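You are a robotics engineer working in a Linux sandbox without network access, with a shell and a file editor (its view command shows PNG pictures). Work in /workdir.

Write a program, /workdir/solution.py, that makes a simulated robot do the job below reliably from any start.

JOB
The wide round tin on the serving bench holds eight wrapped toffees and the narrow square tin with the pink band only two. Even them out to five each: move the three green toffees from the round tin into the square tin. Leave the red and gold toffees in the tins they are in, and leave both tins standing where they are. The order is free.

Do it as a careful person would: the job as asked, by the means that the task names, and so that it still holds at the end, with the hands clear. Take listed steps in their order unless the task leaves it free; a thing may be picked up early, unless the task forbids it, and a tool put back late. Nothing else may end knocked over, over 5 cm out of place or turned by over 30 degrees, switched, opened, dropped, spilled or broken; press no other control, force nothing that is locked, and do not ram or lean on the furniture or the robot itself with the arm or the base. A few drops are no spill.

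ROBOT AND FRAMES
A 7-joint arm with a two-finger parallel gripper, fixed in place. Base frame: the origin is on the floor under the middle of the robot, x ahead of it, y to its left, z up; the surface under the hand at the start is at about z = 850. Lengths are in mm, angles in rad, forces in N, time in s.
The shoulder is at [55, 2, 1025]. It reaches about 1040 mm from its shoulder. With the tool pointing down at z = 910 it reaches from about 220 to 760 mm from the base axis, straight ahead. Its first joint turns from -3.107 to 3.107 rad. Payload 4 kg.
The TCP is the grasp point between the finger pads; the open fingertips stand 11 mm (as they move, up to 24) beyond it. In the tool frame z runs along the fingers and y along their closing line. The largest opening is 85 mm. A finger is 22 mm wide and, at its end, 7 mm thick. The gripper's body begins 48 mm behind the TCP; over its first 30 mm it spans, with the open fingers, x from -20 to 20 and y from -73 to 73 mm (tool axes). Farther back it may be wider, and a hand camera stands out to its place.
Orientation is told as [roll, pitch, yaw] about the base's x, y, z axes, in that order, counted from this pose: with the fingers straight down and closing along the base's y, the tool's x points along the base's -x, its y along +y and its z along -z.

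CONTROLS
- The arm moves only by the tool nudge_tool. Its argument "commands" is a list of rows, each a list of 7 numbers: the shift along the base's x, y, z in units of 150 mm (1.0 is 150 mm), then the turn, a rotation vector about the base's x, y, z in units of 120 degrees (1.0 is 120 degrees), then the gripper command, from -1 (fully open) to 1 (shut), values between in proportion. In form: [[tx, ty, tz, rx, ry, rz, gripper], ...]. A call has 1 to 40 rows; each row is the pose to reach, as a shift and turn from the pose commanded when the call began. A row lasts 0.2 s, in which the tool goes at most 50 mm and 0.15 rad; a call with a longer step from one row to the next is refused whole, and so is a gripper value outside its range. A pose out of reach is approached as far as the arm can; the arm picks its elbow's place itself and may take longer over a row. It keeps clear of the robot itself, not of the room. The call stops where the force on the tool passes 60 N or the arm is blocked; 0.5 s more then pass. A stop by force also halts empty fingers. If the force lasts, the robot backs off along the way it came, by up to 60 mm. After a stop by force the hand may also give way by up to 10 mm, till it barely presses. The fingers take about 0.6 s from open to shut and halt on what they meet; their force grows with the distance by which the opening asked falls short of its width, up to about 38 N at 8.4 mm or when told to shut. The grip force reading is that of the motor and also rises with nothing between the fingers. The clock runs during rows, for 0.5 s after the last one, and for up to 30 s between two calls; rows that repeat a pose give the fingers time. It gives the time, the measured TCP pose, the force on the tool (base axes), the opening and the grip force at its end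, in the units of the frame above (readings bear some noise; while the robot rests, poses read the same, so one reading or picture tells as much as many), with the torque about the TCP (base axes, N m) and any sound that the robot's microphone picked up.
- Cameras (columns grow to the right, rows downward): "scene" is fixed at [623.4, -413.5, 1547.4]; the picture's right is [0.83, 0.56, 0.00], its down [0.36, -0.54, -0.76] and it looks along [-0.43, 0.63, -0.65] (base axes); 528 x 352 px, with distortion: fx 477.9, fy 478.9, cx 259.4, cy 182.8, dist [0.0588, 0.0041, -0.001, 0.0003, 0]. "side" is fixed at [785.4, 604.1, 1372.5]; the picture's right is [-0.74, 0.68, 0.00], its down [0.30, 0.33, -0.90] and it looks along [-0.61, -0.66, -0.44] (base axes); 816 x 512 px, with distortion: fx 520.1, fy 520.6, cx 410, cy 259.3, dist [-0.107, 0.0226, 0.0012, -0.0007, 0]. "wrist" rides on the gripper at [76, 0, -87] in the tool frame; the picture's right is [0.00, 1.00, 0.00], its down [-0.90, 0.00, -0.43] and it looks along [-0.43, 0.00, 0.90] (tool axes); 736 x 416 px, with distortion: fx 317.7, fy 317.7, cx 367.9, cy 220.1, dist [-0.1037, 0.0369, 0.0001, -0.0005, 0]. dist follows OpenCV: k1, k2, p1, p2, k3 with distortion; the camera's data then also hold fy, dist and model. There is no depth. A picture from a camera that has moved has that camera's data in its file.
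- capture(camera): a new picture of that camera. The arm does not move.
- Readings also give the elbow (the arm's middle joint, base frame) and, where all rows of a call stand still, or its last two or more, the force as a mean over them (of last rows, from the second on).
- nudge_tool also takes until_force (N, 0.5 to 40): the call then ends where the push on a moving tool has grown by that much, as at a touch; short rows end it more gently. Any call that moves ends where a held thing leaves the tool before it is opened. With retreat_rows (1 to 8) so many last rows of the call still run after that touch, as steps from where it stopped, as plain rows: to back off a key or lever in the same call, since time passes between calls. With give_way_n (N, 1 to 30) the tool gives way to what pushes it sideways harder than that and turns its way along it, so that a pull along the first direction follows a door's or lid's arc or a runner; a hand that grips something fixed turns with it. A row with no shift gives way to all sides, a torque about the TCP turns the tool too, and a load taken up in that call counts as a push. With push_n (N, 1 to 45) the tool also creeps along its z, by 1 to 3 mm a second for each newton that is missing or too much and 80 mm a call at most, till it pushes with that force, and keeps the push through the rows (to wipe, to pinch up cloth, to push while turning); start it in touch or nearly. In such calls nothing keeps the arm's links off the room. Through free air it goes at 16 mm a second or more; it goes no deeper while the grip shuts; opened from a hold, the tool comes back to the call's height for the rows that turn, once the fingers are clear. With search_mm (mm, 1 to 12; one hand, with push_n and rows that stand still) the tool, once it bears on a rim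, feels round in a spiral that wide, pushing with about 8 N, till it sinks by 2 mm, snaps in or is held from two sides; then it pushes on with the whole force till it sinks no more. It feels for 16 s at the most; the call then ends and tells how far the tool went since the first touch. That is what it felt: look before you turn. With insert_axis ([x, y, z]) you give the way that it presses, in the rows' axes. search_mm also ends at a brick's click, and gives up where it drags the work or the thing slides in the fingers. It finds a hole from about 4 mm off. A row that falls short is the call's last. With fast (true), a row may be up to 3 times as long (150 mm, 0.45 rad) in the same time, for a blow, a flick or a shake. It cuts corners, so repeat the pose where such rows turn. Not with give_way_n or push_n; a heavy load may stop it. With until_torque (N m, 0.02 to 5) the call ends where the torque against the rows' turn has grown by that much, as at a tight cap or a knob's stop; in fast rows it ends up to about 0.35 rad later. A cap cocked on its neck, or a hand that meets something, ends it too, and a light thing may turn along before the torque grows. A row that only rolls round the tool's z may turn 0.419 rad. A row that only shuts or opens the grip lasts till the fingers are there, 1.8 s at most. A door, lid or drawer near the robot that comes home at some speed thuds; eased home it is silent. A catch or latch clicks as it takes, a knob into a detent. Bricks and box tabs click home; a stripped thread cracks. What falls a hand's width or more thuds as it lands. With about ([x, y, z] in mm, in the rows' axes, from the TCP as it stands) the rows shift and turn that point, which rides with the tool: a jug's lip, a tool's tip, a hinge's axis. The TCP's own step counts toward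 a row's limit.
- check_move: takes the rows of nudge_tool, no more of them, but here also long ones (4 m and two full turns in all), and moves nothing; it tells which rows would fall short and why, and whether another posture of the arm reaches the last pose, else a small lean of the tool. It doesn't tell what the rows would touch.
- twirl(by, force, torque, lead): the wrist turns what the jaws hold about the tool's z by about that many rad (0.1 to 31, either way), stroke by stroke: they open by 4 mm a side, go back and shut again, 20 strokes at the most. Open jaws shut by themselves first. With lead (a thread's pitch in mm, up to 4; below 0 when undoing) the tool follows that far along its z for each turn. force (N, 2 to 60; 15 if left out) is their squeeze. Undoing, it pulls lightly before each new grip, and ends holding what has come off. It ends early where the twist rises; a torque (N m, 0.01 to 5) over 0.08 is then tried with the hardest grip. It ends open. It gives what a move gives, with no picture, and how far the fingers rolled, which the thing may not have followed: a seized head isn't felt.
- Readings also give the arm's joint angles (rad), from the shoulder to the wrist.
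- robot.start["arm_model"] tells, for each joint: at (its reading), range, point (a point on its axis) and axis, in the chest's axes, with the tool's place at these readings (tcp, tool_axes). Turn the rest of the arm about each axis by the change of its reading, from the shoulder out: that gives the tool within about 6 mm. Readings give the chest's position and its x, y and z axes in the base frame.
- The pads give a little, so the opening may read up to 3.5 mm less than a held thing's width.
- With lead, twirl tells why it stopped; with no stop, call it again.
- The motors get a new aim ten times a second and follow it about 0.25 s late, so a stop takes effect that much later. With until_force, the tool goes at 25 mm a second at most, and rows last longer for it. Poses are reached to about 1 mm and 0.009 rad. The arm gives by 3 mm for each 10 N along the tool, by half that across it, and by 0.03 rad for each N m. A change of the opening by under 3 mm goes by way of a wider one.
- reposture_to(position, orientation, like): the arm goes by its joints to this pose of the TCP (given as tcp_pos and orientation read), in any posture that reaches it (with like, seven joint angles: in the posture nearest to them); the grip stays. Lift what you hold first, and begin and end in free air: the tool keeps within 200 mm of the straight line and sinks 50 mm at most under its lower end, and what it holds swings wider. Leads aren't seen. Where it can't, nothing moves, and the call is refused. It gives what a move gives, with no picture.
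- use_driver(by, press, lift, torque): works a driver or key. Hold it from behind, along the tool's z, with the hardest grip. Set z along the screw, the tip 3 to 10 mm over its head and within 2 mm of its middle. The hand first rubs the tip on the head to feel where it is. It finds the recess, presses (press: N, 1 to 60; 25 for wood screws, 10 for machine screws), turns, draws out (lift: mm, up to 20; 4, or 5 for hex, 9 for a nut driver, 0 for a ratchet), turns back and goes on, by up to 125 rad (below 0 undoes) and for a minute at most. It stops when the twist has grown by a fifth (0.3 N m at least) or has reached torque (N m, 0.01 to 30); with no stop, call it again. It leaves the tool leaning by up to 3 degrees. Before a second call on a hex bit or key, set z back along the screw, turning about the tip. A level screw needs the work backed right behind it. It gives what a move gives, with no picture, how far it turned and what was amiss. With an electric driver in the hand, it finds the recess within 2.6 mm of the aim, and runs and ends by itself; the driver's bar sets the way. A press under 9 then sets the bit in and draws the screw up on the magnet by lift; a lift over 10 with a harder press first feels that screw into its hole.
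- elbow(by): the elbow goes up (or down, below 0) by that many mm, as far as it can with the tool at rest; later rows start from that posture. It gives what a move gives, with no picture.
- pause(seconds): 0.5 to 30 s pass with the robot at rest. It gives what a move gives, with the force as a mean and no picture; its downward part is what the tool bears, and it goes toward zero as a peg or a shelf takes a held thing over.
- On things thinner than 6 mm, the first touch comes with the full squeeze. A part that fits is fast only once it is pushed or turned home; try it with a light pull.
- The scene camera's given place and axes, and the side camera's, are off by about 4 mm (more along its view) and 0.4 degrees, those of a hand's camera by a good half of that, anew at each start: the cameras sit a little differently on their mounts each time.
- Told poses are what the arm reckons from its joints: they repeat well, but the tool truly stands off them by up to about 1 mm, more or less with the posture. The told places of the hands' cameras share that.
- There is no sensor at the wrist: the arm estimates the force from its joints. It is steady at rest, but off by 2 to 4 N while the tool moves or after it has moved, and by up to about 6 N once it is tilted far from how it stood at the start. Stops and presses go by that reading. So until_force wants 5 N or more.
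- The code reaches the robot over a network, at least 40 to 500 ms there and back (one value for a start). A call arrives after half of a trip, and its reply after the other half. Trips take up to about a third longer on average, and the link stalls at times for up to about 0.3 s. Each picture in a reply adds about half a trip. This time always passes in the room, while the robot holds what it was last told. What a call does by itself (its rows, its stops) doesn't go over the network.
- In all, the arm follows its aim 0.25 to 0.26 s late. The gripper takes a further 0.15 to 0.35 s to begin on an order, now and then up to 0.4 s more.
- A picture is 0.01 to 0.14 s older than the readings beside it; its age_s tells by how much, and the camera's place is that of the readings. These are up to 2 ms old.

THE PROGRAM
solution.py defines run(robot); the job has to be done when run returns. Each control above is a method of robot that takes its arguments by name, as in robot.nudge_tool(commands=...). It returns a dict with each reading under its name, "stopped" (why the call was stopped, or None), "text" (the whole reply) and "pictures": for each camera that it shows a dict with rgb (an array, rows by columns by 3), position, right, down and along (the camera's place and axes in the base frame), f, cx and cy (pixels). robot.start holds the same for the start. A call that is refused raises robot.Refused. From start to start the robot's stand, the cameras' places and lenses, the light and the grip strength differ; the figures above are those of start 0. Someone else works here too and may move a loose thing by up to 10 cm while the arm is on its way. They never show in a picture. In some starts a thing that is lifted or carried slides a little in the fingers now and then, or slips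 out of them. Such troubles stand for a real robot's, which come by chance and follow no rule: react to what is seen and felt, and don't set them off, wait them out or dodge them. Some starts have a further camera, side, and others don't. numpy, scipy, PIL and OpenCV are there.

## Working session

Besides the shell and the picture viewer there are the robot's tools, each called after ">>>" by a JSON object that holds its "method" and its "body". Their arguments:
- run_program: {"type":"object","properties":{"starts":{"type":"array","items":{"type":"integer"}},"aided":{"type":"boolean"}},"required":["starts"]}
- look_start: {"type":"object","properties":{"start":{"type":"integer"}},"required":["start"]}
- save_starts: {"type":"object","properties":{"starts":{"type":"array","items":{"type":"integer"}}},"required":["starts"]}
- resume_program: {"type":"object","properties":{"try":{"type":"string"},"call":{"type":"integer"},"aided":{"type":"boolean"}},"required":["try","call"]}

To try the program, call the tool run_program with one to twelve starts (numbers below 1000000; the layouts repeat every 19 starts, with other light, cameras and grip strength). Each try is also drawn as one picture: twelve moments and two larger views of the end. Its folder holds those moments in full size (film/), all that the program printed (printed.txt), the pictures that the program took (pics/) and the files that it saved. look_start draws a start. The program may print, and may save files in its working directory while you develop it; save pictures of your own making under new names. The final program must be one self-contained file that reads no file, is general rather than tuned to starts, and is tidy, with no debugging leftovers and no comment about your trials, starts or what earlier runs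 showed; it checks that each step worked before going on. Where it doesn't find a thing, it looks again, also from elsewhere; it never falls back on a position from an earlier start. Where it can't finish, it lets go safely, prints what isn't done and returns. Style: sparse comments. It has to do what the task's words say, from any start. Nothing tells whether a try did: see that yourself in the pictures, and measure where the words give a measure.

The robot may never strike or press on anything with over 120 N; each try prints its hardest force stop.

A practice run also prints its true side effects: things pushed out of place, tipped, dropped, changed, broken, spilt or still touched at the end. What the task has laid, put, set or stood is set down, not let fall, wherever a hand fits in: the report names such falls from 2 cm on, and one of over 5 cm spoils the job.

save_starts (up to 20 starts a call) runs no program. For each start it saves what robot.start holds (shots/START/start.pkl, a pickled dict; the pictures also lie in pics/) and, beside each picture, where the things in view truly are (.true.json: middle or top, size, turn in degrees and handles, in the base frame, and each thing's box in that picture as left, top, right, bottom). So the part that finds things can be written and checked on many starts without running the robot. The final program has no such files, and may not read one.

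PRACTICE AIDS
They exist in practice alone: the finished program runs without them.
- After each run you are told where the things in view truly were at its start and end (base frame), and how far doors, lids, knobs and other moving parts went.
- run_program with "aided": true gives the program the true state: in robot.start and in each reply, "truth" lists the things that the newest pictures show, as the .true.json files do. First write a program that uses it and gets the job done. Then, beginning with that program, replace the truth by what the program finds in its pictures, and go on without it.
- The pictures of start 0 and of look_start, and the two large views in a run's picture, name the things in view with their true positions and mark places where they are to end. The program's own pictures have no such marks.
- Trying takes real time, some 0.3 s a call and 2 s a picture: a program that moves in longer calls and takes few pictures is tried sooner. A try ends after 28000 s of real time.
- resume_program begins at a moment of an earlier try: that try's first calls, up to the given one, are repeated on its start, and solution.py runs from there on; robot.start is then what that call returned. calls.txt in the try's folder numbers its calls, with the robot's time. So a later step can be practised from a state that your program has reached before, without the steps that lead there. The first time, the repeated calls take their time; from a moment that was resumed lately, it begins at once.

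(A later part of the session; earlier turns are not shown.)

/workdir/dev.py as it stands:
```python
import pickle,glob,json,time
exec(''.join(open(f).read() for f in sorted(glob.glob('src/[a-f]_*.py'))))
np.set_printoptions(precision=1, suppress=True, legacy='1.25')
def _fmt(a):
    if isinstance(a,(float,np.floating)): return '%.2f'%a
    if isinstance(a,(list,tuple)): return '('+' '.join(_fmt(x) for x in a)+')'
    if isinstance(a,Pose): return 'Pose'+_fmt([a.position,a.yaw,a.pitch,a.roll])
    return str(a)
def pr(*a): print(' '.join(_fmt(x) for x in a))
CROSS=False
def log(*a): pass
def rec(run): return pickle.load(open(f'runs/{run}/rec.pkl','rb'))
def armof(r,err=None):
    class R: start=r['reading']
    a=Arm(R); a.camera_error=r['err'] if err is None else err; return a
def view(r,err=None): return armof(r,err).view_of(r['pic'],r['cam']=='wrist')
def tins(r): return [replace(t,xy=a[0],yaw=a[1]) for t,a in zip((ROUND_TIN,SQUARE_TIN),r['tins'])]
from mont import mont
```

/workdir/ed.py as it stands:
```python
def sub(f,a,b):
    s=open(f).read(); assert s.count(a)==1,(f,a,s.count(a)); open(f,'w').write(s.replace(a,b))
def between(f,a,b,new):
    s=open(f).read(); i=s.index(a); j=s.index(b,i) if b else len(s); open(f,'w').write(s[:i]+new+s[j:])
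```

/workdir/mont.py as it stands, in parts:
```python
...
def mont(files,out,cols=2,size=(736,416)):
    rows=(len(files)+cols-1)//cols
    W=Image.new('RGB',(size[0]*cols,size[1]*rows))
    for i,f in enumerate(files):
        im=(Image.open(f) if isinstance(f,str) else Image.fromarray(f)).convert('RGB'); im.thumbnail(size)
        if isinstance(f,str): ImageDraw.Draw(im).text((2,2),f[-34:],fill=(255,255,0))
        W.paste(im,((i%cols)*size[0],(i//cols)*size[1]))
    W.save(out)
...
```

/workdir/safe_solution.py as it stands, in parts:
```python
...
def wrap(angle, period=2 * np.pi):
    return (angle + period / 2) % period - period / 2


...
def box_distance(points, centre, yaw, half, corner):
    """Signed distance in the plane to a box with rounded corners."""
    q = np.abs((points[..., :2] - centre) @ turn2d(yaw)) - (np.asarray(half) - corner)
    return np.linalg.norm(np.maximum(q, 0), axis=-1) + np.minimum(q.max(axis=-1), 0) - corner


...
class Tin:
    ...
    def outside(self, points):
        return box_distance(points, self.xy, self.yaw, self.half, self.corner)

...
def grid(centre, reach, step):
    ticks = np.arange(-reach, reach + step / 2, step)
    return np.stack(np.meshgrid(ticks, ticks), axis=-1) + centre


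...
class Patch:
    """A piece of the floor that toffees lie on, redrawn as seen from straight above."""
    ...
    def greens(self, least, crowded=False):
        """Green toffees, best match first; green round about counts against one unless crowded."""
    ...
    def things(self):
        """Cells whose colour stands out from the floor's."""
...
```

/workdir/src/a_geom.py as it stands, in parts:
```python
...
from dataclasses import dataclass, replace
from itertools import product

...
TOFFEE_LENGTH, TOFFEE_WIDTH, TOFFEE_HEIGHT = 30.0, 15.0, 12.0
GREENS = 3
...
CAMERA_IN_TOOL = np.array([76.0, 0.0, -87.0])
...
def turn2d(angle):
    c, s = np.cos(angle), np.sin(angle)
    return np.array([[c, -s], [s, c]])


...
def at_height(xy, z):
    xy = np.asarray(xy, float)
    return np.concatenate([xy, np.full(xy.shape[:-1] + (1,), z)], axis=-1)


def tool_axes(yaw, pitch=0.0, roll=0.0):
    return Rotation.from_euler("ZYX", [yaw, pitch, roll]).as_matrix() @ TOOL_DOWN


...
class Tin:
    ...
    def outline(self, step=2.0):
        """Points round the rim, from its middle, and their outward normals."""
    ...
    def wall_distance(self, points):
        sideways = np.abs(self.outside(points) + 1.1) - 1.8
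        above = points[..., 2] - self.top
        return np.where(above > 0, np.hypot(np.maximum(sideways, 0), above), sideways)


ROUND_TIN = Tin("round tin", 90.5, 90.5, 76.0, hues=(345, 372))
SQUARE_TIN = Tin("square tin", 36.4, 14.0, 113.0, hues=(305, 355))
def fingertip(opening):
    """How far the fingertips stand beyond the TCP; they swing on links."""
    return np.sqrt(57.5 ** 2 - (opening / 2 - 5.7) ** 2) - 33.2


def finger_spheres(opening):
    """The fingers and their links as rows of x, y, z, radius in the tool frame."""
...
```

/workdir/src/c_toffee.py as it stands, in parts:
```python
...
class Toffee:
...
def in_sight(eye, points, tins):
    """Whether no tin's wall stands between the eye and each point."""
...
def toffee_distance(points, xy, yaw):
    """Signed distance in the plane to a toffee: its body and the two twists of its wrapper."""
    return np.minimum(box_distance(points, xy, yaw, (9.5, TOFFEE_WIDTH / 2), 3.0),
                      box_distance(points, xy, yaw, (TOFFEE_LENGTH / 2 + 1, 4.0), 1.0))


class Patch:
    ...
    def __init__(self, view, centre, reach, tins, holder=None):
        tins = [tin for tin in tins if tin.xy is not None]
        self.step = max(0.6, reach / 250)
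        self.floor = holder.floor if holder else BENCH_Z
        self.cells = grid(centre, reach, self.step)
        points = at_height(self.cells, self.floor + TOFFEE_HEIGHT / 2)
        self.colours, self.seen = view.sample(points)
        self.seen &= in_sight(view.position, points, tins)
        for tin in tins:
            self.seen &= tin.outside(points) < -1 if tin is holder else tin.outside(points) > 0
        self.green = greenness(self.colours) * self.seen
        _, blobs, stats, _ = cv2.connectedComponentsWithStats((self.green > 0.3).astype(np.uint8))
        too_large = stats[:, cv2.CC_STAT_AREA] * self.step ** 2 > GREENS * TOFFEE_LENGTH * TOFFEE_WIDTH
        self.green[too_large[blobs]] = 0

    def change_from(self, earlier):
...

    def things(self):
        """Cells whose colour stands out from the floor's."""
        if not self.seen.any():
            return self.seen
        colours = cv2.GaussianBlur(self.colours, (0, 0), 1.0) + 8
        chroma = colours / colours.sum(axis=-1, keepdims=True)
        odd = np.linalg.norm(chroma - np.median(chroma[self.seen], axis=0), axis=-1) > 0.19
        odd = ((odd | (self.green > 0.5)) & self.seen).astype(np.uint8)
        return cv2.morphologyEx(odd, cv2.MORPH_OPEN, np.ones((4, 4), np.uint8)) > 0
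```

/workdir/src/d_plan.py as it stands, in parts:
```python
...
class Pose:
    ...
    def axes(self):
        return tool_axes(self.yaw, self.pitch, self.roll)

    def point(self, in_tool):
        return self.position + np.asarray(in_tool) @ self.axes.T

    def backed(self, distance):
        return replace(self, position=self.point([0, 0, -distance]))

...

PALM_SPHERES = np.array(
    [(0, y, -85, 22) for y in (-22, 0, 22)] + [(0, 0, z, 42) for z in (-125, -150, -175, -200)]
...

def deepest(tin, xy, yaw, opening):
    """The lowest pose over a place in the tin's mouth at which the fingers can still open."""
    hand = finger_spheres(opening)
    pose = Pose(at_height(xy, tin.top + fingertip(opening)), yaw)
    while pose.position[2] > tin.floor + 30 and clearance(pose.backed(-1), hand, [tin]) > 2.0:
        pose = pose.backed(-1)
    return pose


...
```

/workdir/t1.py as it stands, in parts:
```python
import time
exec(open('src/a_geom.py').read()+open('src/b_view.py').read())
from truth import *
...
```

```bash
cd /workdir && for s in 2 5 6; do echo == $s; cut -c1-130 runs/013_start$s/log.txt | awk '/FAULT|LOOSE|TRUTH|^grasp|^hand|^touch|^round|^bench|^spot \(\)/' | uniq | head -48; done
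```

```text
== 2
   TRUTH empty tea tin ((420.00 50.00 906.00) 0.00)
   TRUTH tin of toffees ((420.00 300.00 888.00) 0.00)
round (([405.2 273.7] 0.00 0.76) ([405.2 325.3] 0.00 0.69) ([447.8 299.5] 0.00 0.64))
grasp (Pose([405.2 275.4 879.1] -3.14 0 0.07) 27.00)
touch -0.22
FAULT rise 3 (405.00 285.70 1020.20)
round (([413.1 289.2] 1.95 0.74) ([405.3 325.2] 0.00 0.69) ([447.9 299.4] 0.00 0.64))
grasp (Pose([405.3 323.6 879.2] 3.14 0 -0.07) 23.00)
touch 4.88
FAULT cross 0 (413.60 164.00 1019.90)
round (([415.6 290.1] 1.95 0.76) ([387.4 294.3] 0.49 0.71) ([448.  299.7] 0.00 0.64))
grasp (Pose([448.  299.7 877.8] 3.14 0 0) 27.00)
touch -0.07
FAULT cross 0 (432.70 158.10 1020.20)
round (([442.4 229.5] 0.00 0.81) ([416.  288.9] 1.95 0.76) ([387.8 294.3] 0.49 0.70))
grasp (Pose([440.2 241.4 882.6] -4.26 0.55 0.14) 38.49)
touch 5.89
round (([442.5 229.6] 0.00 0.81) ([416.1 289. ] 1.95 0.75) ([387.9 294.4] 0.49 0.71))
grasp (Pose([416.1 289.  877.5] -0.99 0 0) 30.28)
touch -0.02
hand 0.99
round (([442.4 229.7] 0.00 0.81) ([387.8 294.5] 0.49 0.71))
grasp (Pose([440.2 241.6 882.6] 2.02 0.55 0.14) 38.49)
touch 5.68
round (([442.2 229.5] 0.00 0.82) ([387.6 294.3] 0.49 0.72))
grasp (Pose([387.6 294.3 877.8] 3.63 0 0) 27.00)
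touch 0.03
hand 0.98
round (([442.6 229.6] 0.00 0.81))
grasp (Pose([440.4 241.5 882.6] 2.02 0.55 0.14) 38.49)
touch 6.16
round (([442.5 229.6] 0.00 0.81))
grasp (Pose([440.3 241.5 882.6] -4.26 0.55 0.14) 38.49)
touch 6.19
round (([442.4 229.4] 0.00 0.80))
grasp (Pose([440.2 241.4 882.6] 2.02 0.55 0.14) 38.49)
touch 6.47
round (([442.6 229.4] 0.00 0.82))
grasp (Pose([440.4 241.4 882.6] -4.26 0.55 0.14) 38.49)
touch 5.76
round (([442.4 229. ] 0.00 0.81))
grasp (Pose([439.  245.5 879. ] 1.77 0.55 0) 38.99)
touch 8.07
== 5
   TRUTH empty tea tin ((420.00 50.00 906.00) 0.00)
   TRUTH tin of toffees ((420.00 300.00 888.00) 0.00)
round (([405.1 272.6] 0.00 0.78) ([405.1 324.2] 0.00 0.72) ([447.1 298.4] 0.00 0.61))
grasp (Pose([405.1 274.3 879.1] -3.14 0 0.07) 27.00)
touch -0.51
FAULT cross 0 (416.20 127.80 1019.50)
round (([405.2 324.6] 0.00 0.71) ([447.2 298.8] 0.00 0.61) ([485.  276.6] 0.77 0.53))
grasp (Pose([447.2 298.8 877.8] 3.14 0 0) 27.00)
touch -0.17
FAULT cross 2 (424.70 85.40 1019.90)
   LOOSE (471.00 119.00 856.00) -153.00 180
round (([405.3 324.3] 0.00 0.72) ([485.1 276.3] 0.77 0.53))
grasp (Pose([405.3 322.7 879.1] 3.14 0 -0.07) 27.00)
touch -0.25
hand 0.87
round (([484.5 275.8] 0.77 0.53))
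grasp (Pose([476.2 278.8 879.2] -3.49 0.40 0) 38.49)
touch 12.20
round (([485.3 276. ] 0.77 0.53))
grasp (Pose([473.8 280.  882.5] -3.74 0.55 -0.14) 38.99)
touch 5.74
round (([485.  275.6] 0.77 0.54))
grasp (Pose([471.  285.5 882.6] 2.34 0.55 -0.14) 38.00)
touch 5.78
round (([485.  276.3] 0.77 0.53))
grasp (Pose([476.7 279.4 879.2] -3.49 0.40 0) 38.49)
touch 11.28
round (([485.1 276.2] 0.77 0.53))
grasp (Pose([476.8 279.2 879.2] 2.79 0.40 0) 38.49)
touch 10.21
round (([485.  276.1] 0.77 0.53))
grasp (Pose([476.7 279.2 879.2] -3.49 0.40 0) 38.49)
touch 10.09
round (([485.2 276.2] 0.77 0.54))
grasp (Pose([476.9 279.3 879.2] 2.79 0.40 0) 38.49)
touch 9.24
round (([484.8 275.8] 0.77 0.53))
grasp (Pose([476.7 278.8 878.7] 2.79 0.40 0) 42.49)
touch 9.29
== 6
   TRUTH empty tea tin ((420.00 0.00 906.00) 0.00)
   TRUTH tin of toffees ((420.00 250.00 888.00) 0.00)
round (([404. 277.] 0.00 0.75) ([403.4 224.8] 0.00 0.73) ([446. 250.] 0.00 0.54))
grasp (Pose([404.  275.3 879.1] 3.14 0 -0.07) 27.00)
touch -0.26
hand 0.97
round (([403.5 224.8] 0.00 0.71) ([446.1 250. ] 0.00 0.53))
grasp (Pose([403.5 226.5 879.1] 3.14 0 0.07) 27.00)
touch -0.51
hand 0.95
round (([446.1 250.4] 0.00 0.54))
grasp (Pose([446.1 250.4 877.8] 3.14 0 0) 27.00)
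touch -0.27
FAULT cross 1 (427.90 73.10 1019.90)
round (([428.3 182.2] 1.19 0.68))
grasp (Pose([429.3 196.5 881.6] 4.53 -0.40 0.07) 26.28)
touch 5.60
round (([428.3 182.3] 1.19 0.67))
grasp (Pose([429.3 196.7 881.6] -1.75 -0.40 0.07) 26.28)
touch 5.15
round (([428.6 182.2] 1.19 0.68))
grasp (Pose([429.6 196.6 881.6] 4.53 -0.40 0.07) 26.28)
touch 4.54
   TRUTH tin of toffees ((421.00 245.00 888.00) 0.00)
round (([424.5 175. ] 1.19 0.71))
grasp (Pose([429.7 172.2 879.9] 3.21 0 -0.14) 42.49)
touch -0.14
FAULT cross 0 (419.30 1.00 1020.20)
   LOOSE (380.00 167.00 860.00) 83.00 180
   LOOSE (505.00 212.00 861.00) 112.00 90
   TRUTH tin of toffees ((430.00 195.00 888.00) -9.00)
round (([421.2 266.4] 1.47 0.69))
grasp (Pose([422.1 257.3 879.9] 4.81 0.40 0) 30.28)
round (([421.5 267.1] 1.47 0.67))
grasp (Pose([422.4 257.9 880.2] -1.48 0.40 0) 26.28)
touch -0.47
FAULT cross 4 (421.50 84.50 1019.70)
round (([426.9 125. ] 1.68 0.59))
grasp (Pose([428.1 137.3 879.8] -4.81 0.55 0) 30.28)
touch -0.49
hand 0.24
round ()
```

```bash
cd /workdir && grep -n -A14 "grasp (Pose(\[440.2 241.4 882.6\] -4.26" runs/013_start2/log.txt | head -16 | cut -c1-170; grep -n -A12 "grasp (Pose(\[476.2 278.8" runs/013_start5/log.txt | cut -c1-170;  grep -n -A12 "grasp (Pose(\[429.3 196.5" runs/013_start6/log.txt | cut -c1-170; cat mont.py
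```

```text
113:grasp (Pose([440.2 241.4 882.6] -4.26 0.55 0.14) 38.49)
114-   #61 mv 144.80 (423.10 327.40 1019.60) (0.14 0.55 2.02) op 38.90 q7 -2.06  
115-   #62 pic wrist 18
116-spot (([441.6 229.3] 0.00 0.87))
117-   #63 mv 151.80 (436.10 261.60 917.00) (0.14 0.55 2.02) op 38.90 q7 -2.11  
118-   #64 pic wrist 19
119-spot (([442.  230.3] 0.00 0.83))
120-   #65 mv 155.00 (438.50 249.30 894.40) (0.15 0.55 2.02) op 38.90 q7 -2.12  
121-   #66 mv 157.20 (439.60 245.00 887.80) (0.14 0.55 2.01) op 38.90 q7 -2.12 stopped in row 6: the force on the tool changed by as much a 
122-touch 5.89
123-   #67 mv 159.50 (423.80 327.60 1019.70) (0.14 0.55 2.01) op 38.90 q7 -2.05  
124-   #68 mv 163.00 (356.60 50.60 1051.10) (-0.00 0.00 -3.14) op 38.90 q7 -0.16  
125-   INSQ [[0.0, 16.0, 6.0, 0.0, 0], [0.0, -16.0, 6.0, 0.0, 0]]
126-   #69 pic wrist 20
127-measure square tin 0.97 0.97 [420.4  50.2] -0.00 850.96
121:grasp (Pose([476.2 278.8 879.2] -3.49 0.40 0) 38.49)
122-   #66 mv 128.50 (421.00 299.40 1020.50) (-0.01 0.40 2.78) op 38.90 q7 -1.52  
123-   #67 pic wrist 19
124-spot (([485.5 276.2] 0.77 0.52))
125-   #68 mv 134.40 (462.00 284.20 915.60) (-0.00 0.40 2.79) op 38.90 q7 -1.59  
126-   #69 pic wrist 20
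127-spot (([485.3 277.2] 0.56 0.78))
128-   #70 mv 136.80 (471.80 282.80 892.30) (0.01 0.40 2.79) op 38.90 q7 -1.60  
129-   #71 mv 138.30 (473.70 282.40 890.80) (-0.01 0.40 2.78) op 38.90 q7 -1.61 stopped in row 4: the force on the tool changed by as much a 
130-touch 12.20
131-   #72 mv 140.30 (421.90 300.60 1019.70) (-0.00 0.40 2.78) op 38.90 q7 -1.51  
132-   #73 mv 142.60 (356.10 49.40 1050.50) (0.01 0.00 -3.14) op 38.90 q7 -0.17  
133-   INSQ [[6.0, -4.0, 7.0, 6.0, 90], [-1.0, 13.0, 6.0, 14.0, 0], [-1.0, -24.0, 6.0, 5.0, 0]]
122:grasp (Pose([429.3 196.5 881.6] 4.53 -0.40 0.07) 26.28)
123-   #67 mv 127.60 (429.90 256.50 1019.90) (0.07 -0.40 -1.75) op 26.00 q7 0.41  
124-   #68 pic wrist 20
125-spot (([429.3 180.8] 1.12 0.88))
126-   #69 mv 133.30 (430.50 210.20 918.60) (0.07 -0.41 -1.76) op 26.00 q7 0.35  
127-   #70 pic wrist 21
128-spot (([427.9 177.6] 1.19 0.88))
129-   #71 mv 135.60 (429.00 197.50 894.20) (0.07 -0.40 -1.76) op 26.00 q7 0.34  
130-   #72 mv 137.50 (429.30 194.20 886.70) (0.07 -0.40 -1.76) op 26.00 q7 0.34 stopped in row 6: the force on the tool changed by as much a 
131-touch 5.60
132-   #73 mv 139.30 (429.00 250.80 1019.80) (0.07 -0.40 -1.76) op 26.00 q7 0.42  
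133-   #74 mv 142.50 (355.60 1.30 1051.10) (-0.00 0.00 -3.14) op 26.00 q7 0.01  
134-   INSQ [[7.0, 8.0, 6.0, -5.0, 180], [-14.0, -11.0, 6.0, 74.0, 180], [1.0, 24.0, 6.0, -6.0, 0], [2.0, -25.0, 6.0, 8.0, 0]]
import sys
from PIL import Image, ImageDraw
def mont(files,out,cols=2,size=(736,416)):
    rows=(len(files)+cols-1)//cols
    W=Image.new('RGB',(size[0]*cols,size[1]*rows))
    for i,f in enumerate(files):
        im=(Image.open(f) if isinstance(f,str) else Image.fromarray(f)).convert('RGB'); im.thumbnail(size)
        if isinstance(f,str): ImageDraw.Draw(im).text((2,2),f[-34:],fill=(255,255,0))
        W.paste(im,((i%cols)*size[0],(i//cols)*size[1]))
    W.save(out)
if __name__=='__main__': mont(sys.argv[2:],sys.argv[1])
```

```bash
cd /workdir && python3 - <<'E'
exec(open('dev.py').read())
ims=[]
for run,n in (('013_start2',19),('013_start5',20),('013_start6',21),('013_start5',18)):
    r=rec(run)[n]; ims.append(r['pic']['rgb'])
    pr(run,r['reading']['tcp_pos'],r['reading']['orientation'],[(t['centre'],t['yaw'],t['tilt']) for t in r['truth'] if 'wrapped' in t['name'] and t['centre'][1]>150])
mont(ims,'pics/m.png')
E
```

```text
013_start2 (436.10 261.60 917.00) (0.14 0.55 2.02) (((442.00 230.00 860.00) -1.00 0) ((387.00 295.00 860.00) 32.00 0) ((415.00 289.00 860.00) -65.00 0) ((406.00 237.00 860.00) -21.00 0) ((485.00 314.00 860.00) 111.00 0) ((354.00 271.00 860.00) -62.00 0) ((420.00 366.00 860.00) 180.00 0) ((376.00 349.00 860.00) -130.00 0))
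013_start5 (462.00 284.20 915.60) (-0.00 0.40 2.79) (((485.00 278.00 860.00) 32.00 180) ((485.00 314.00 860.00) 111.00 0) ((400.00 237.00 860.00) -9.00 0) ((420.00 366.00 860.00) -180.00 0) ((363.00 267.00 860.00) -63.00 0) ((376.00 349.00 860.00) -130.00 0))
013_start6 (430.50 210.20 918.60) (0.07 -0.41 -1.76) (((430.00 181.00 860.00) 62.00 0) ((400.00 187.00 860.00) -9.00 0) ((363.00 217.00 860.00) -63.00 0) ((485.00 264.00 860.00) 111.00 0) ((376.00 299.00 860.00) -130.00 0) ((420.00 316.00 860.00) -180.00 0))
013_start5 (384.40 298.80 1099.40) (-0.00 -0.01 -3.14) (((485.00 278.00 860.00) 32.00 180) ((363.00 267.00 860.00) -63.00 0) ((376.00 349.00 860.00) -130.00 0) ((400.00 237.00 860.00) -9.00 0) ((420.00 366.00 860.00) -180.00 0) ((485.00 314.00 860.00) 111.00 0))
```

View /workdir/pics/m.png

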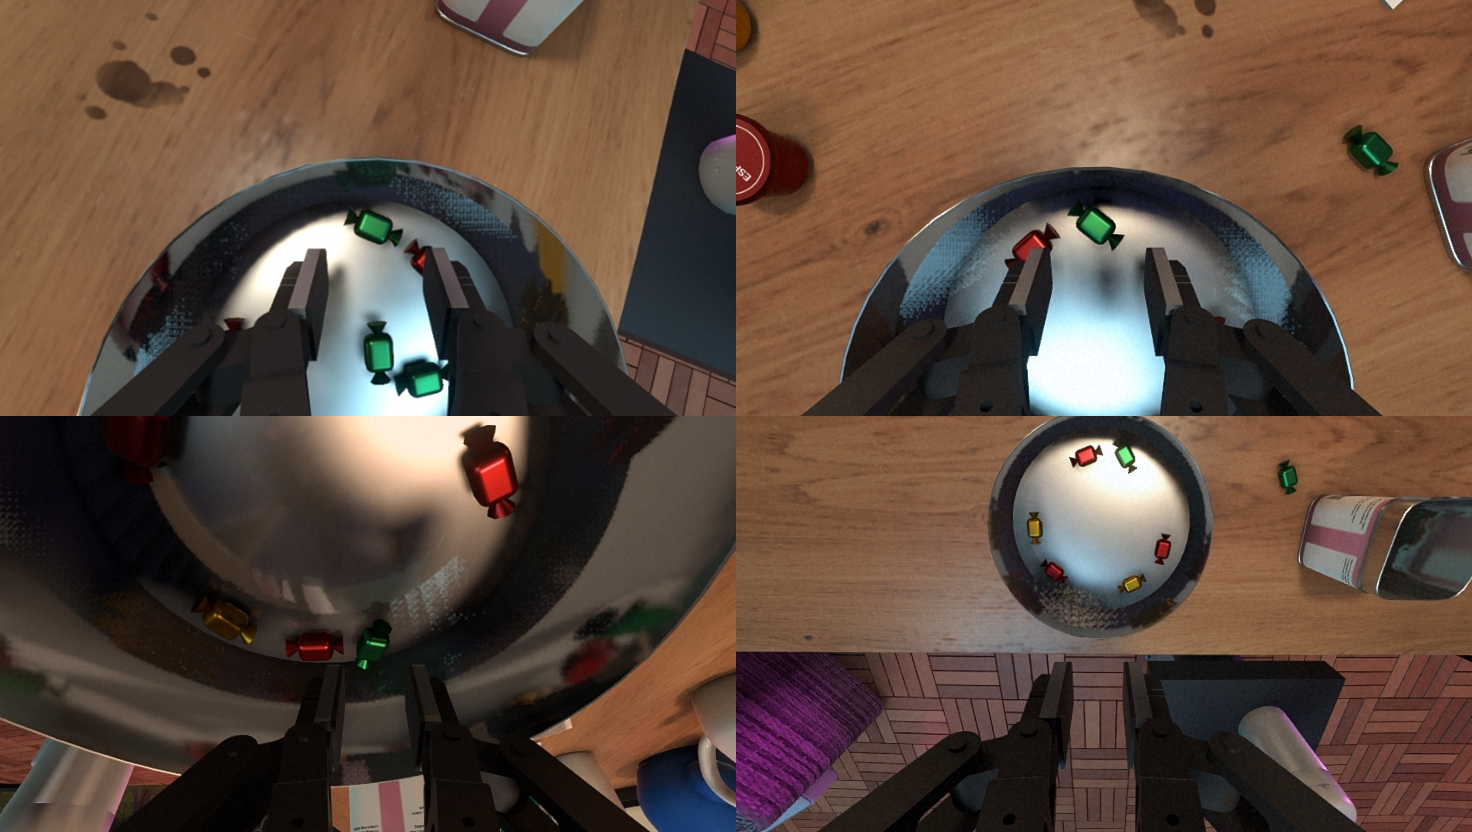

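```bash
cd /workdir && cat > t5.py <<'E'
exec(open('dev.py').read())
import sys
E={}
for run in sorted(glob.glob('runs/011_*'))+sorted(glob.glob('runs/013_*')):
    R=rec(run[5:]); row=[]
    for n,r in enumerate(R):
        if r['cam']!='wrist' or not r['err'].any(): continue
        p=np.array(r['reading']['tcp_pos']); T=tins(r); v=view(r)
        tr=[t for t in r['truth'] if 'wrapped' in t['name']]
        if r['reading']['opening']<18 and p[2]>1000 and abs(p[2]-1020)<3:
            held=[t for t in tr if t['centre'][2]>950]
            if held: E.setdefault('held',[]).append(np.r_[held[0]['centre']-p,0])
            continue
        if T[0].outside(p)>0: continue
        kind='over' if p[2]>1090 else 'hover' if p[2]>1000 else 'low'
        for t in Patch(v,T[0].xy,90,T,T[0]).greens(0.5):
            if not tr: continue
            b=min(tr,key=lambda u:np.linalg.norm(u['centre'][:2]-t.xy)); e=t.xy-b['centre'][:2]
            if kind!='over' and np.linalg.norm(t.xy-p[:2])>20: continue
            E.setdefault(kind,[]).append(np.r_[e,np.degrees(wrap(t.yaw-np.radians(b['yaw']),np.pi)),t.score*10])
            if kind=='over': row.append(e)
    pr(run,np.mean(row,0),R[-1]['err'])
for k,v in E.items():
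    v=np.array(v); pr(k,len(v),'mean',v.mean(0),'sd',v.std(0),'min',v.min(0),'max',v.max(0))
E
python3 t5.py; grep -E "^measure|^calib" runs/013_start0/log.txt | head -8
```

```text
runs/011_start0 [ 0.3 -3. ] [-0.3  0.3 -6.1]
runs/011_start1 [-1.9 -0.2] [ 2.1 -0.3 -0.8]
runs/011_start10 [-2.1  0.2] [0.8 0.6 1.2]
runs/011_start11 [-0.8 -2.1] [-2.6  1.3 -2.4]
runs/011_start12 [-1.8 -0.1] [ 2.9 -2.9 -4.6]
runs/011_start15 [-0.3  0.7] [-0.7  2.8  2.5]
runs/011_start16 [-0.3 -0.7] [1.5 1.7 0.4]
runs/011_start17 [-1.5 -0.5] [ 3.1 -2.   0.2]
runs/011_start18 [-2.3  0.6] [ 0.5 -0.  -0. ]
runs/011_start5 [-0.2 -1.7] [-2.   2.8 -1.2]
runs/011_start6 [-1.7  0.5] [-0.6 -3.4 -2.3]
runs/011_start8 [-1.  -1.4] [ 2.1 -0.1 -4.2]
runs/013_start0 [ 0.3 -3.3] [-0.2  0.4 -6.1]
runs/013_start1 [-1.7 -0.5] [ 2.1 -0.4 -0.8]
runs/013_start2 [ 0.5 -0.4] [-4.2 -2.9  2.2]
runs/013_start3 [0.2 0.1] [-0.1 -0.2  2.1]
runs/013_start4 [-1.4 -0.6] [ 0.4 -0.1  2.2]
runs/013_start5 [-0.2 -1.9] [-2.   2.8 -1.1]
runs/013_start6 [-1.5  0.6] [-0.6 -3.4 -2.3]
runs/013_start7 [-0.7 -0.8] [-3.8 -2.3 -1.3]
over 165 mean [-0.7 -0.7  0.6  6.8] sd [1.  1.1 3.3 0.8] min [-2.8 -3.6 -8.   5.3] max [ 1.1  1.9 12.   8.2]
hover 67 mean [-0.5 -0.6 -0.3  6.9] sd [0.9 1.3 1.5 0.8] min [ -1.9  -3.6 -11.    5.3] max [1.6 2.1 0.  8.2]
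held 61 mean [  0.3  -0.2 -20.6   0. ] sd [1.2 1.  1.7 0. ] min [ -1.7  -2.3 -26.2   0. ] max [  3.6   2.5 -18.2   0. ]
low 67 mean [ 0.1 -0.3 -0.6  6.6] sd [1.  1.1 3.2 1.1] min [ -2.8  -2.6 -25.    5. ] max [2.  2.9 1.  9. ]
measure round tin 0.94 1.00 [421.1 248.1] -0.00 843.74
measure round tin 0.91 0.99 [420.9 247.8] 0.00 844.08
measure round tin 0.94 1.00 [420.9 248. ] -0.00 843.69
measure round tin 0.94 0.96 [420.1 248.1] 0.00 843.95
calibrate [420.5 247.8  -0.2   0.4] 0.14
measure square tin 0.96 0.95 [419.5  -2. ] -0.00 850.29
measure round tin 0.93 1.00 [421.  247.6] 0.00 849.83
measure square tin 0.91 0.92 [419.5  -1.5] -0.01 850.42
```

```bash
cd /workdir && python3 - <<'E'
exec(open('dev.py').read())
ims=[]
for run,n in (('013_start2',17),('013_start5',18),('013_start6',19),('013_start0',5),('011_start16',5),('011_start11',5)):
    r=rec(run)[n]; T=tins(r); P=Patch(view(r),T[0].xy,92,T,T[0])
    im=P.colours.copy(); m=P.things().astype('uint8')
    e=m-cv2.erode(m,np.ones((3,3),'uint8'))
    im=np.clip(im*1.3,0,255); im[e>0]=(255,255,255)
    for t in r['truth']:
        if 'wrapped' in t['name']:
            d=box_distance(P.cells,np.array(t['centre'][:2]),np.radians(t['yaw']),(15,7.5),0.5); im[np.abs(d)<0.3]=(0,255,255)
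    ims.append(cv2.resize(im.astype('uint8'),(520,520)))
mont(ims,'pics/m.png',3,(520,520))
E
```

```text
(no output)
```

View /workdir/pics/m.png

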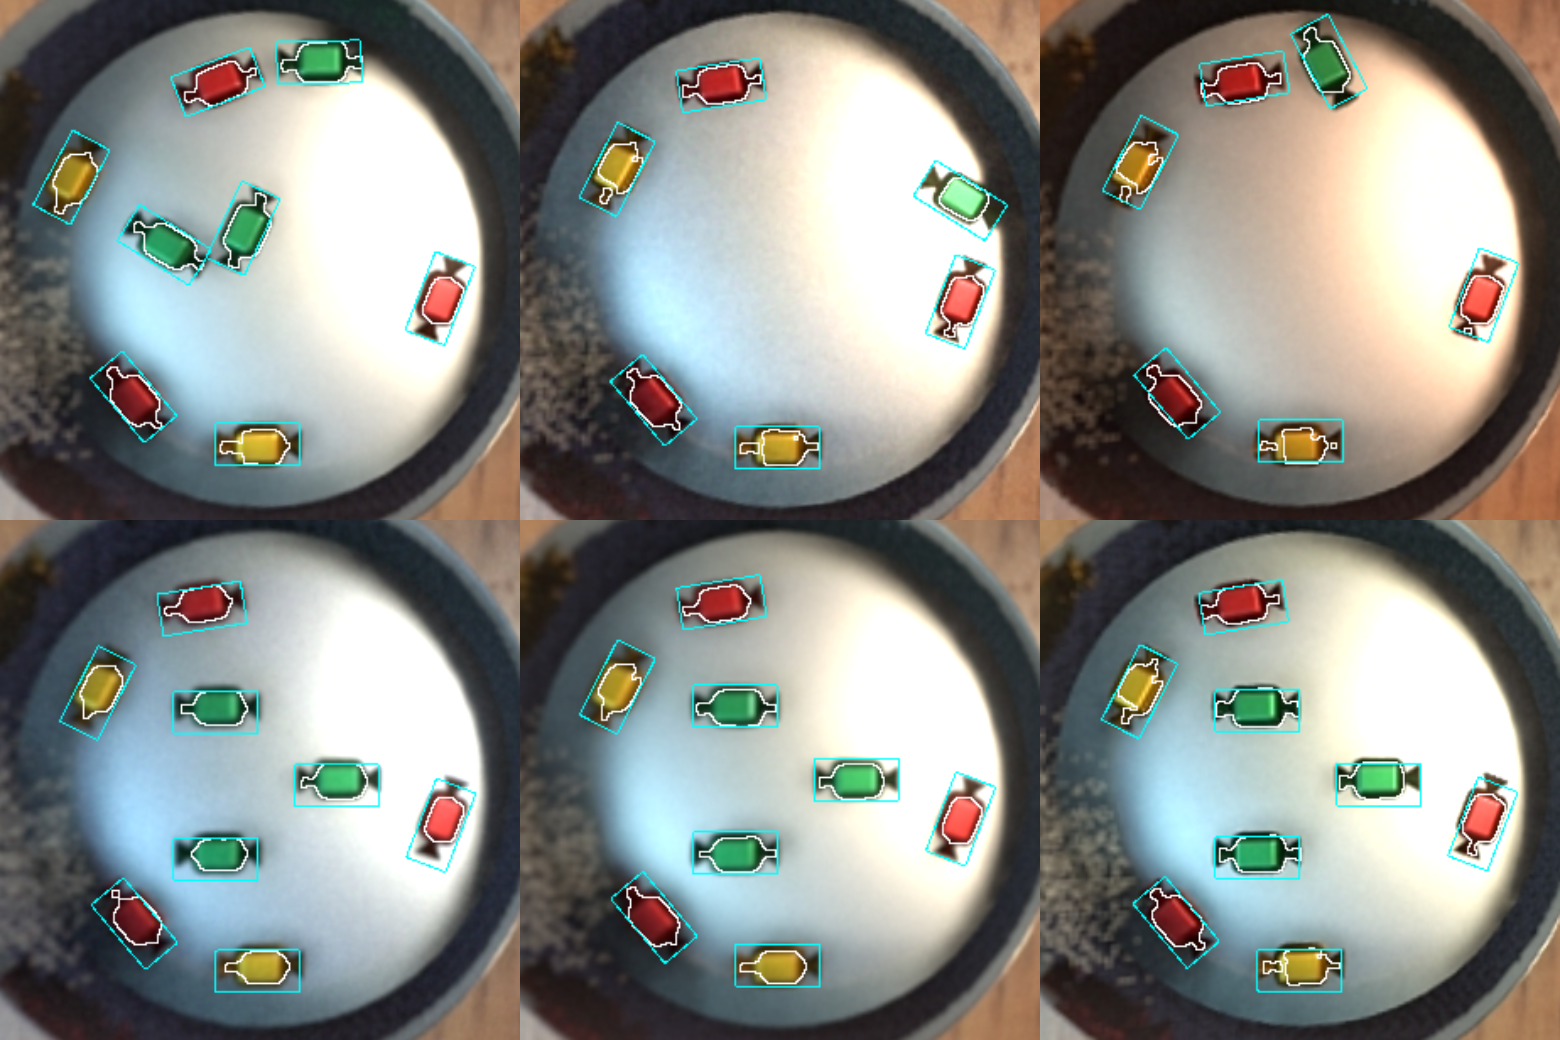

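```bash
cd /workdir && python3 - <<'E'
from ed import *
between('src/c_toffee.py','    def things(self):',None,'''    def things(self):
        """Cells that stand out from the floor round them, in colour or by being darker."""
        if not self.seen.any():
            return self.seen
        colours = cv2.GaussianBlur(self.colours, (0, 0), 1.0) + 8
        chroma = colours / colours.sum(axis=-1, keepdims=True)
        odd = np.linalg.norm(chroma - np.median(chroma[self.seen], axis=0), axis=-1) > 0.19
        level = colours.mean(axis=-1)
        disc = cv2.getStructuringElement(cv2.MORPH_ELLIPSE, (int(20 / self.step) | 1,) * 2)
        dark = level < 0.6 * cv2.morphologyEx(level, cv2.MORPH_CLOSE, disc)
        mask = ((odd | dark | (self.green > 0.5)) & self.seen).astype(np.uint8)
        return cv2.morphologyEx(mask, cv2.MORPH_OPEN, np.ones((3, 3), np.uint8)) > 0


''')
sub('src/c_toffee.py','tin.outside(points) < -1 if','tin.outside(points) < -3 if')
E
cat > t6.py <<'E'
exec(open('dev.py').read())
ims=[]
for run,n in (('013_start2',17),('013_start5',18),('013_start6',19),('013_start0',5),('011_start16',5),('013_start5',-18)):
    r=rec(run)[abs(n)]; T=tins(r); P=Patch(view(r),T[0].xy,92,T,T[0]) if n>0 else Patch(view(r),np.array([500,120]),92,T)
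    im=P.colours.copy(); m=P.things().astype('uint8')
    e=m-cv2.erode(m,np.ones((3,3),'uint8'))
    im=np.clip(im*1.3,0,255); im[e>0]=(255,0,255)
    for t in r['truth']:
        if 'wrapped' in t['name']:
            d=box_distance(P.cells,np.array(t['centre'][:2]),np.radians(t['yaw']),(15,7.5),0.5); im[np.abs(d)<0.3]=(0,255,255)
    ims.append(cv2.resize(im.astype('uint8'),(440,440)))
mont(ims,'pics/m.png',3,(440,440))
E
python3 t6.py
```

```text
(no output)
```

View /workdir/pics/m.png

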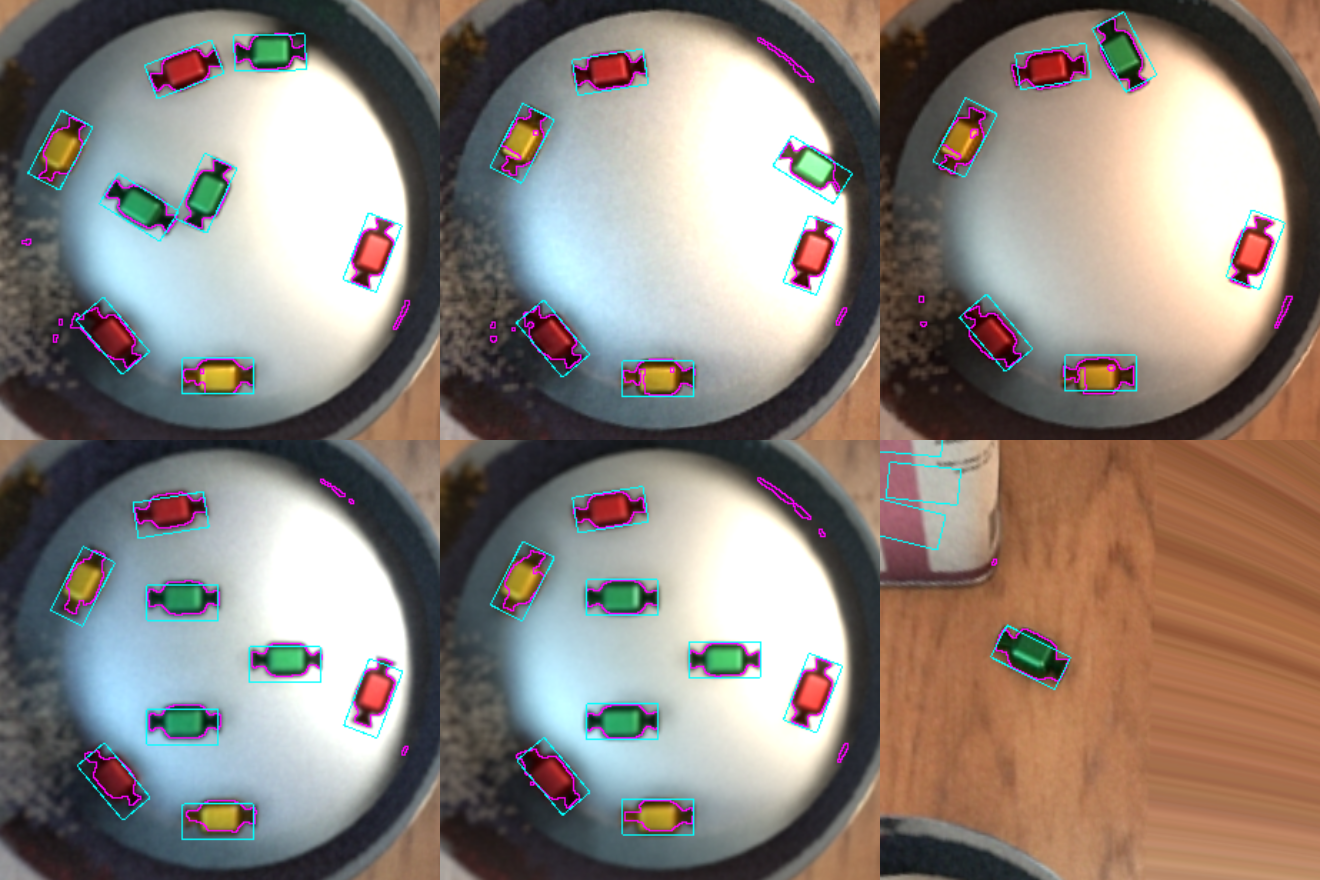

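```bash
cd /workdir && python3 - <<'E'
from ed import *
f='src/c_toffee.py'
sub(f,'''        _, blobs, stats, _ = cv2.connectedComponentsWithStats((self.green > 0.3).astype(np.uint8))
        too_large = stats[:, cv2.CC_STAT_AREA] * self.step ** 2 > GREENS * TOFFEE_LENGTH * TOFFEE_WIDTH
        self.green[too_large[blobs]] = 0
''','''        self.green[self.blob_areas(self.green > 0.3) > GREENS * TOFFEE_LENGTH * TOFFEE_WIDTH] = 0

    def blob_areas(self, mask):
        """For each cell of a mask, the area of the blob that it is part of."""
        _, blobs, stats, _ = cv2.connectedComponentsWithStats(mask.astype(np.uint8))
        return stats[blobs, cv2.CC_STAT_AREA] * self.step ** 2 * mask
''')
sub(f,'''        mask = ((odd | dark | (self.green > 0.5)) & self.seen).astype(np.uint8)
        return cv2.morphologyEx(mask, cv2.MORPH_OPEN, np.ones((3, 3), np.uint8)) > 0
''','''        mask = ((odd | dark | (self.green > 0.5)) & self.seen).astype(np.uint8)
        return self.blob_areas(cv2.morphologyEx(mask, cv2.MORPH_OPEN, np.ones((3, 3), np.uint8))) > 70
''')
between('src/d_plan.py','PALM_SPHERES = ','def deepest','''@cache
def hand_spheres(opening):
    """The whole hand, and the room between its pads, which a wall must stay out of too."""
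    gap = [(x, y, fingertip(opening) - 3.5, 3.5) for x in (-7.5, 7.5) for y in np.arange(-opening / 2, opening / 2, 4)]
    palm = [(0, y, -85, 22) for y in (-22, 0, 22)] + [(0, 0, z, 42) for z in (-125, -150, -175, -200)]
    camera = [(82, 0, -98, 22), (-50, 0, -82, 22), (-50, 0, -105, 22)]
    return np.vstack([finger_spheres(opening), gap, palm, camera])


def clearance(pose, spheres, tins, backs=(0,)):
    """The least gap between the hand and the tins, at a pose and on the way to it."""
    centres = pose.point(spheres[:, :3]) - np.multiply.outer(backs, pose.axes[:, 2])[:, None]
    return min((tin.wall_distance(centres) - spheres[:, 3]).min() for tin in tins)


@cache
def grasp_styles():
    """Ways to take a toffee as (cost, turn, pitch, roll, slide, gap), the plainest first."""
    styles = []
    for turn, pitch, roll, slide, gap in product(
            np.radians(np.arange(-75, 91, 15)), (0, 0.12, -0.12, 0.24, -0.24, 0.36, -0.36, 0.5, -0.5),
            (0, 0.07, -0.07, 0.16, -0.16), (0, 4, -4, 8, -8), (6.0, 4.0, 2.5)):
        cost = (3 * np.sin(turn) ** 2 + 2.5 * abs(np.sin(2 * turn)) + 4 * abs(pitch) + 12 * abs(roll)
                + abs(slide) / 3 + (6 - gap) ** 2 / 5)
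        styles.append((cost, turn, pitch, roll, slide, gap))
    return sorted(styles)


def plan_grasp(toffee, clutter, tins, easy_yaw):
    """The plainest grasp that keeps clear of tins and neighbours, as (pose, opening), or None."""
    neighbours = np.vstack([at_height(clutter[::5], toffee.floor + z) for z in (3, TOFFEE_HEIGHT)])
    best, least = None, np.inf
    for (cost, turn, pitch, roll, slide, gap), flip in product(grasp_styles(), (0, np.pi)):
        swing = wrap(toffee.yaw + turn + flip - easy_yaw)
        if cost > least:
            break
        if abs(swing) > 2.3:
            continue
        along, across = abs(np.sin(turn)), abs(np.cos(turn))
        opening = round(max(TOFFEE_LENGTH * along + 10 * across, 18 * along + TOFFEE_WIDTH * across) + 2 * gap)
        pose = Pose(np.zeros(3), easy_yaw + swing, pitch, roll)
        lowest = 11 * abs(np.sin(pitch)) + (opening / 2 + 7) * abs(np.sin(roll))
        tip = at_height(toffee.xy + turn2d(pose.yaw)[:, 0] * slide, toffee.floor + lowest)
        pose.position = tip - pose.point([0, 0, fingertip(opening)])
        bite = (tip - at_height(toffee.xy, toffee.floor + TOFFEE_HEIGHT)) @ pose.axes[:, 2]
        near = (neighbours - tip) @ pose.axes
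        beside = box_distance(near[near[:, 2] < 1], 0.0, 0.0, (11, opening / 2 + 7), 1.0).min(initial=99)
        cost += 0.3 * abs(swing) + max(0, 8 - bite) + 1.5 * max(0, 3.5 - beside)
        if bite < 4.5 or beside < 0.5 or cost > least:
            continue
        room = clearance(pose, hand_spheres(opening), tins)
        if room > 1:
            room = clearance(pose, hand_spheres(opening), tins, np.arange(0, 110, 12))
            cost += 1.5 * max(0, 5 - room)
            cost += 3 * (not in_sight(pose.backed(40).point(CAMERA_IN_TOOL), toffee.middle, tins))
            if room > 1 and cost < least:
                best, least = (pose, opening), cost
    return best


''')
sub('src/a_geom.py','from itertools','from functools import cache\nfrom itertools')
sub('src/a_geom.py','''def tool_axes(yaw, pitch=0.0, roll=0.0):
    return Rotation''','''@cache
def tool_axes(yaw, pitch=0.0, roll=0.0):
    return Rotation''')
E
cat > t7.py <<'E'
exec(open('dev.py').read())
import sys
from multiprocessing import Pool
T=[replace(ROUND_TIN,xy=np.array([420.,250])),replace(SQUARE_TIN,xy=np.array([420.,0]))]
RG=[((400,187),-9),((363,217),-63),((485,264),111),((376,299),-130),((420,316),180)]
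def cells(xy,yaw):
    g=grid(np.array(xy,float),17,0.6); return g[np.minimum(box_distance(g,np.array(xy),yaw,(9.5,7.5),3),box_distance(g,np.array(xy),yaw,(16,5),1))<0]
CL=np.vstack([cells(xy,np.radians(a)) for xy,a in RG])
def one(seed):
    rng=np.random.default_rng(seed); mode=seed%3
    while 1:
        yaw=rng.uniform(0,np.pi)
        if mode<2: xy=T[0].xy+rng.uniform(-85,85,2)
        else: xy=np.array([420,80])+rng.uniform(-130,130,2)
        c=cells(xy,yaw); o=T[0].outside(c)
        if mode<2:
            if o.max()>-3 or (mode==1 and o.max()<-8): continue
            if toffee_distance(CL,xy,yaw).min()<0.5: continue
        else:
            m=min(o.min(),T[1].outside(c).min())
            if m<0 or m>15: continue
        break
    t=Toffee(xy,yaw,854 if mode<2 else 850); cl=CL[(toffee_distance(CL,xy,yaw)>3)&(np.linalg.norm(CL-xy,axis=1)<60)] if mode<2 else np.zeros((0,2))
    t0=time.process_time(); g=plan_grasp(t,cl,T,np.pi+0.6)
    return mode,g,time.process_time()-t0,xy,yaw
with Pool(8) as p: R=p.map(one,range(240))
for m in range(3):
    r=[x for x in R if x[0]==m]; pr(m,'ok',np.mean([x[1] is not None for x in r]),'t',np.mean([x[2] for x in r]),max(x[2] for x in r))
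im=np.full((900,700,3),255,'uint8'); S=lambda p:np.round((p-(280,-90))*2).astype('int32')
for t in T: cv2.polylines(im,[S(t.xy+t.outline()[0])],True,(0,0,0))
for q in S(CL): im[q[1],q[0]]=(200,150,0)
for m,g,_,xy,yaw in R:
    d=turn2d(yaw)[:,0]*15; cv2.line(im,S(xy-d),S(xy+d),(0,160,0) if g else (255,0,0),1 if g else 3)
from PIL import Image; Image.fromarray(im).save('pics/m.png')
E
nproc; python3 t7.py
```

```text
2
0 ok 0.95 t 0.32 1.90
1 ok 0.66 t 1.16 2.08
2 ok 0.97 t 0.30 1.53
```

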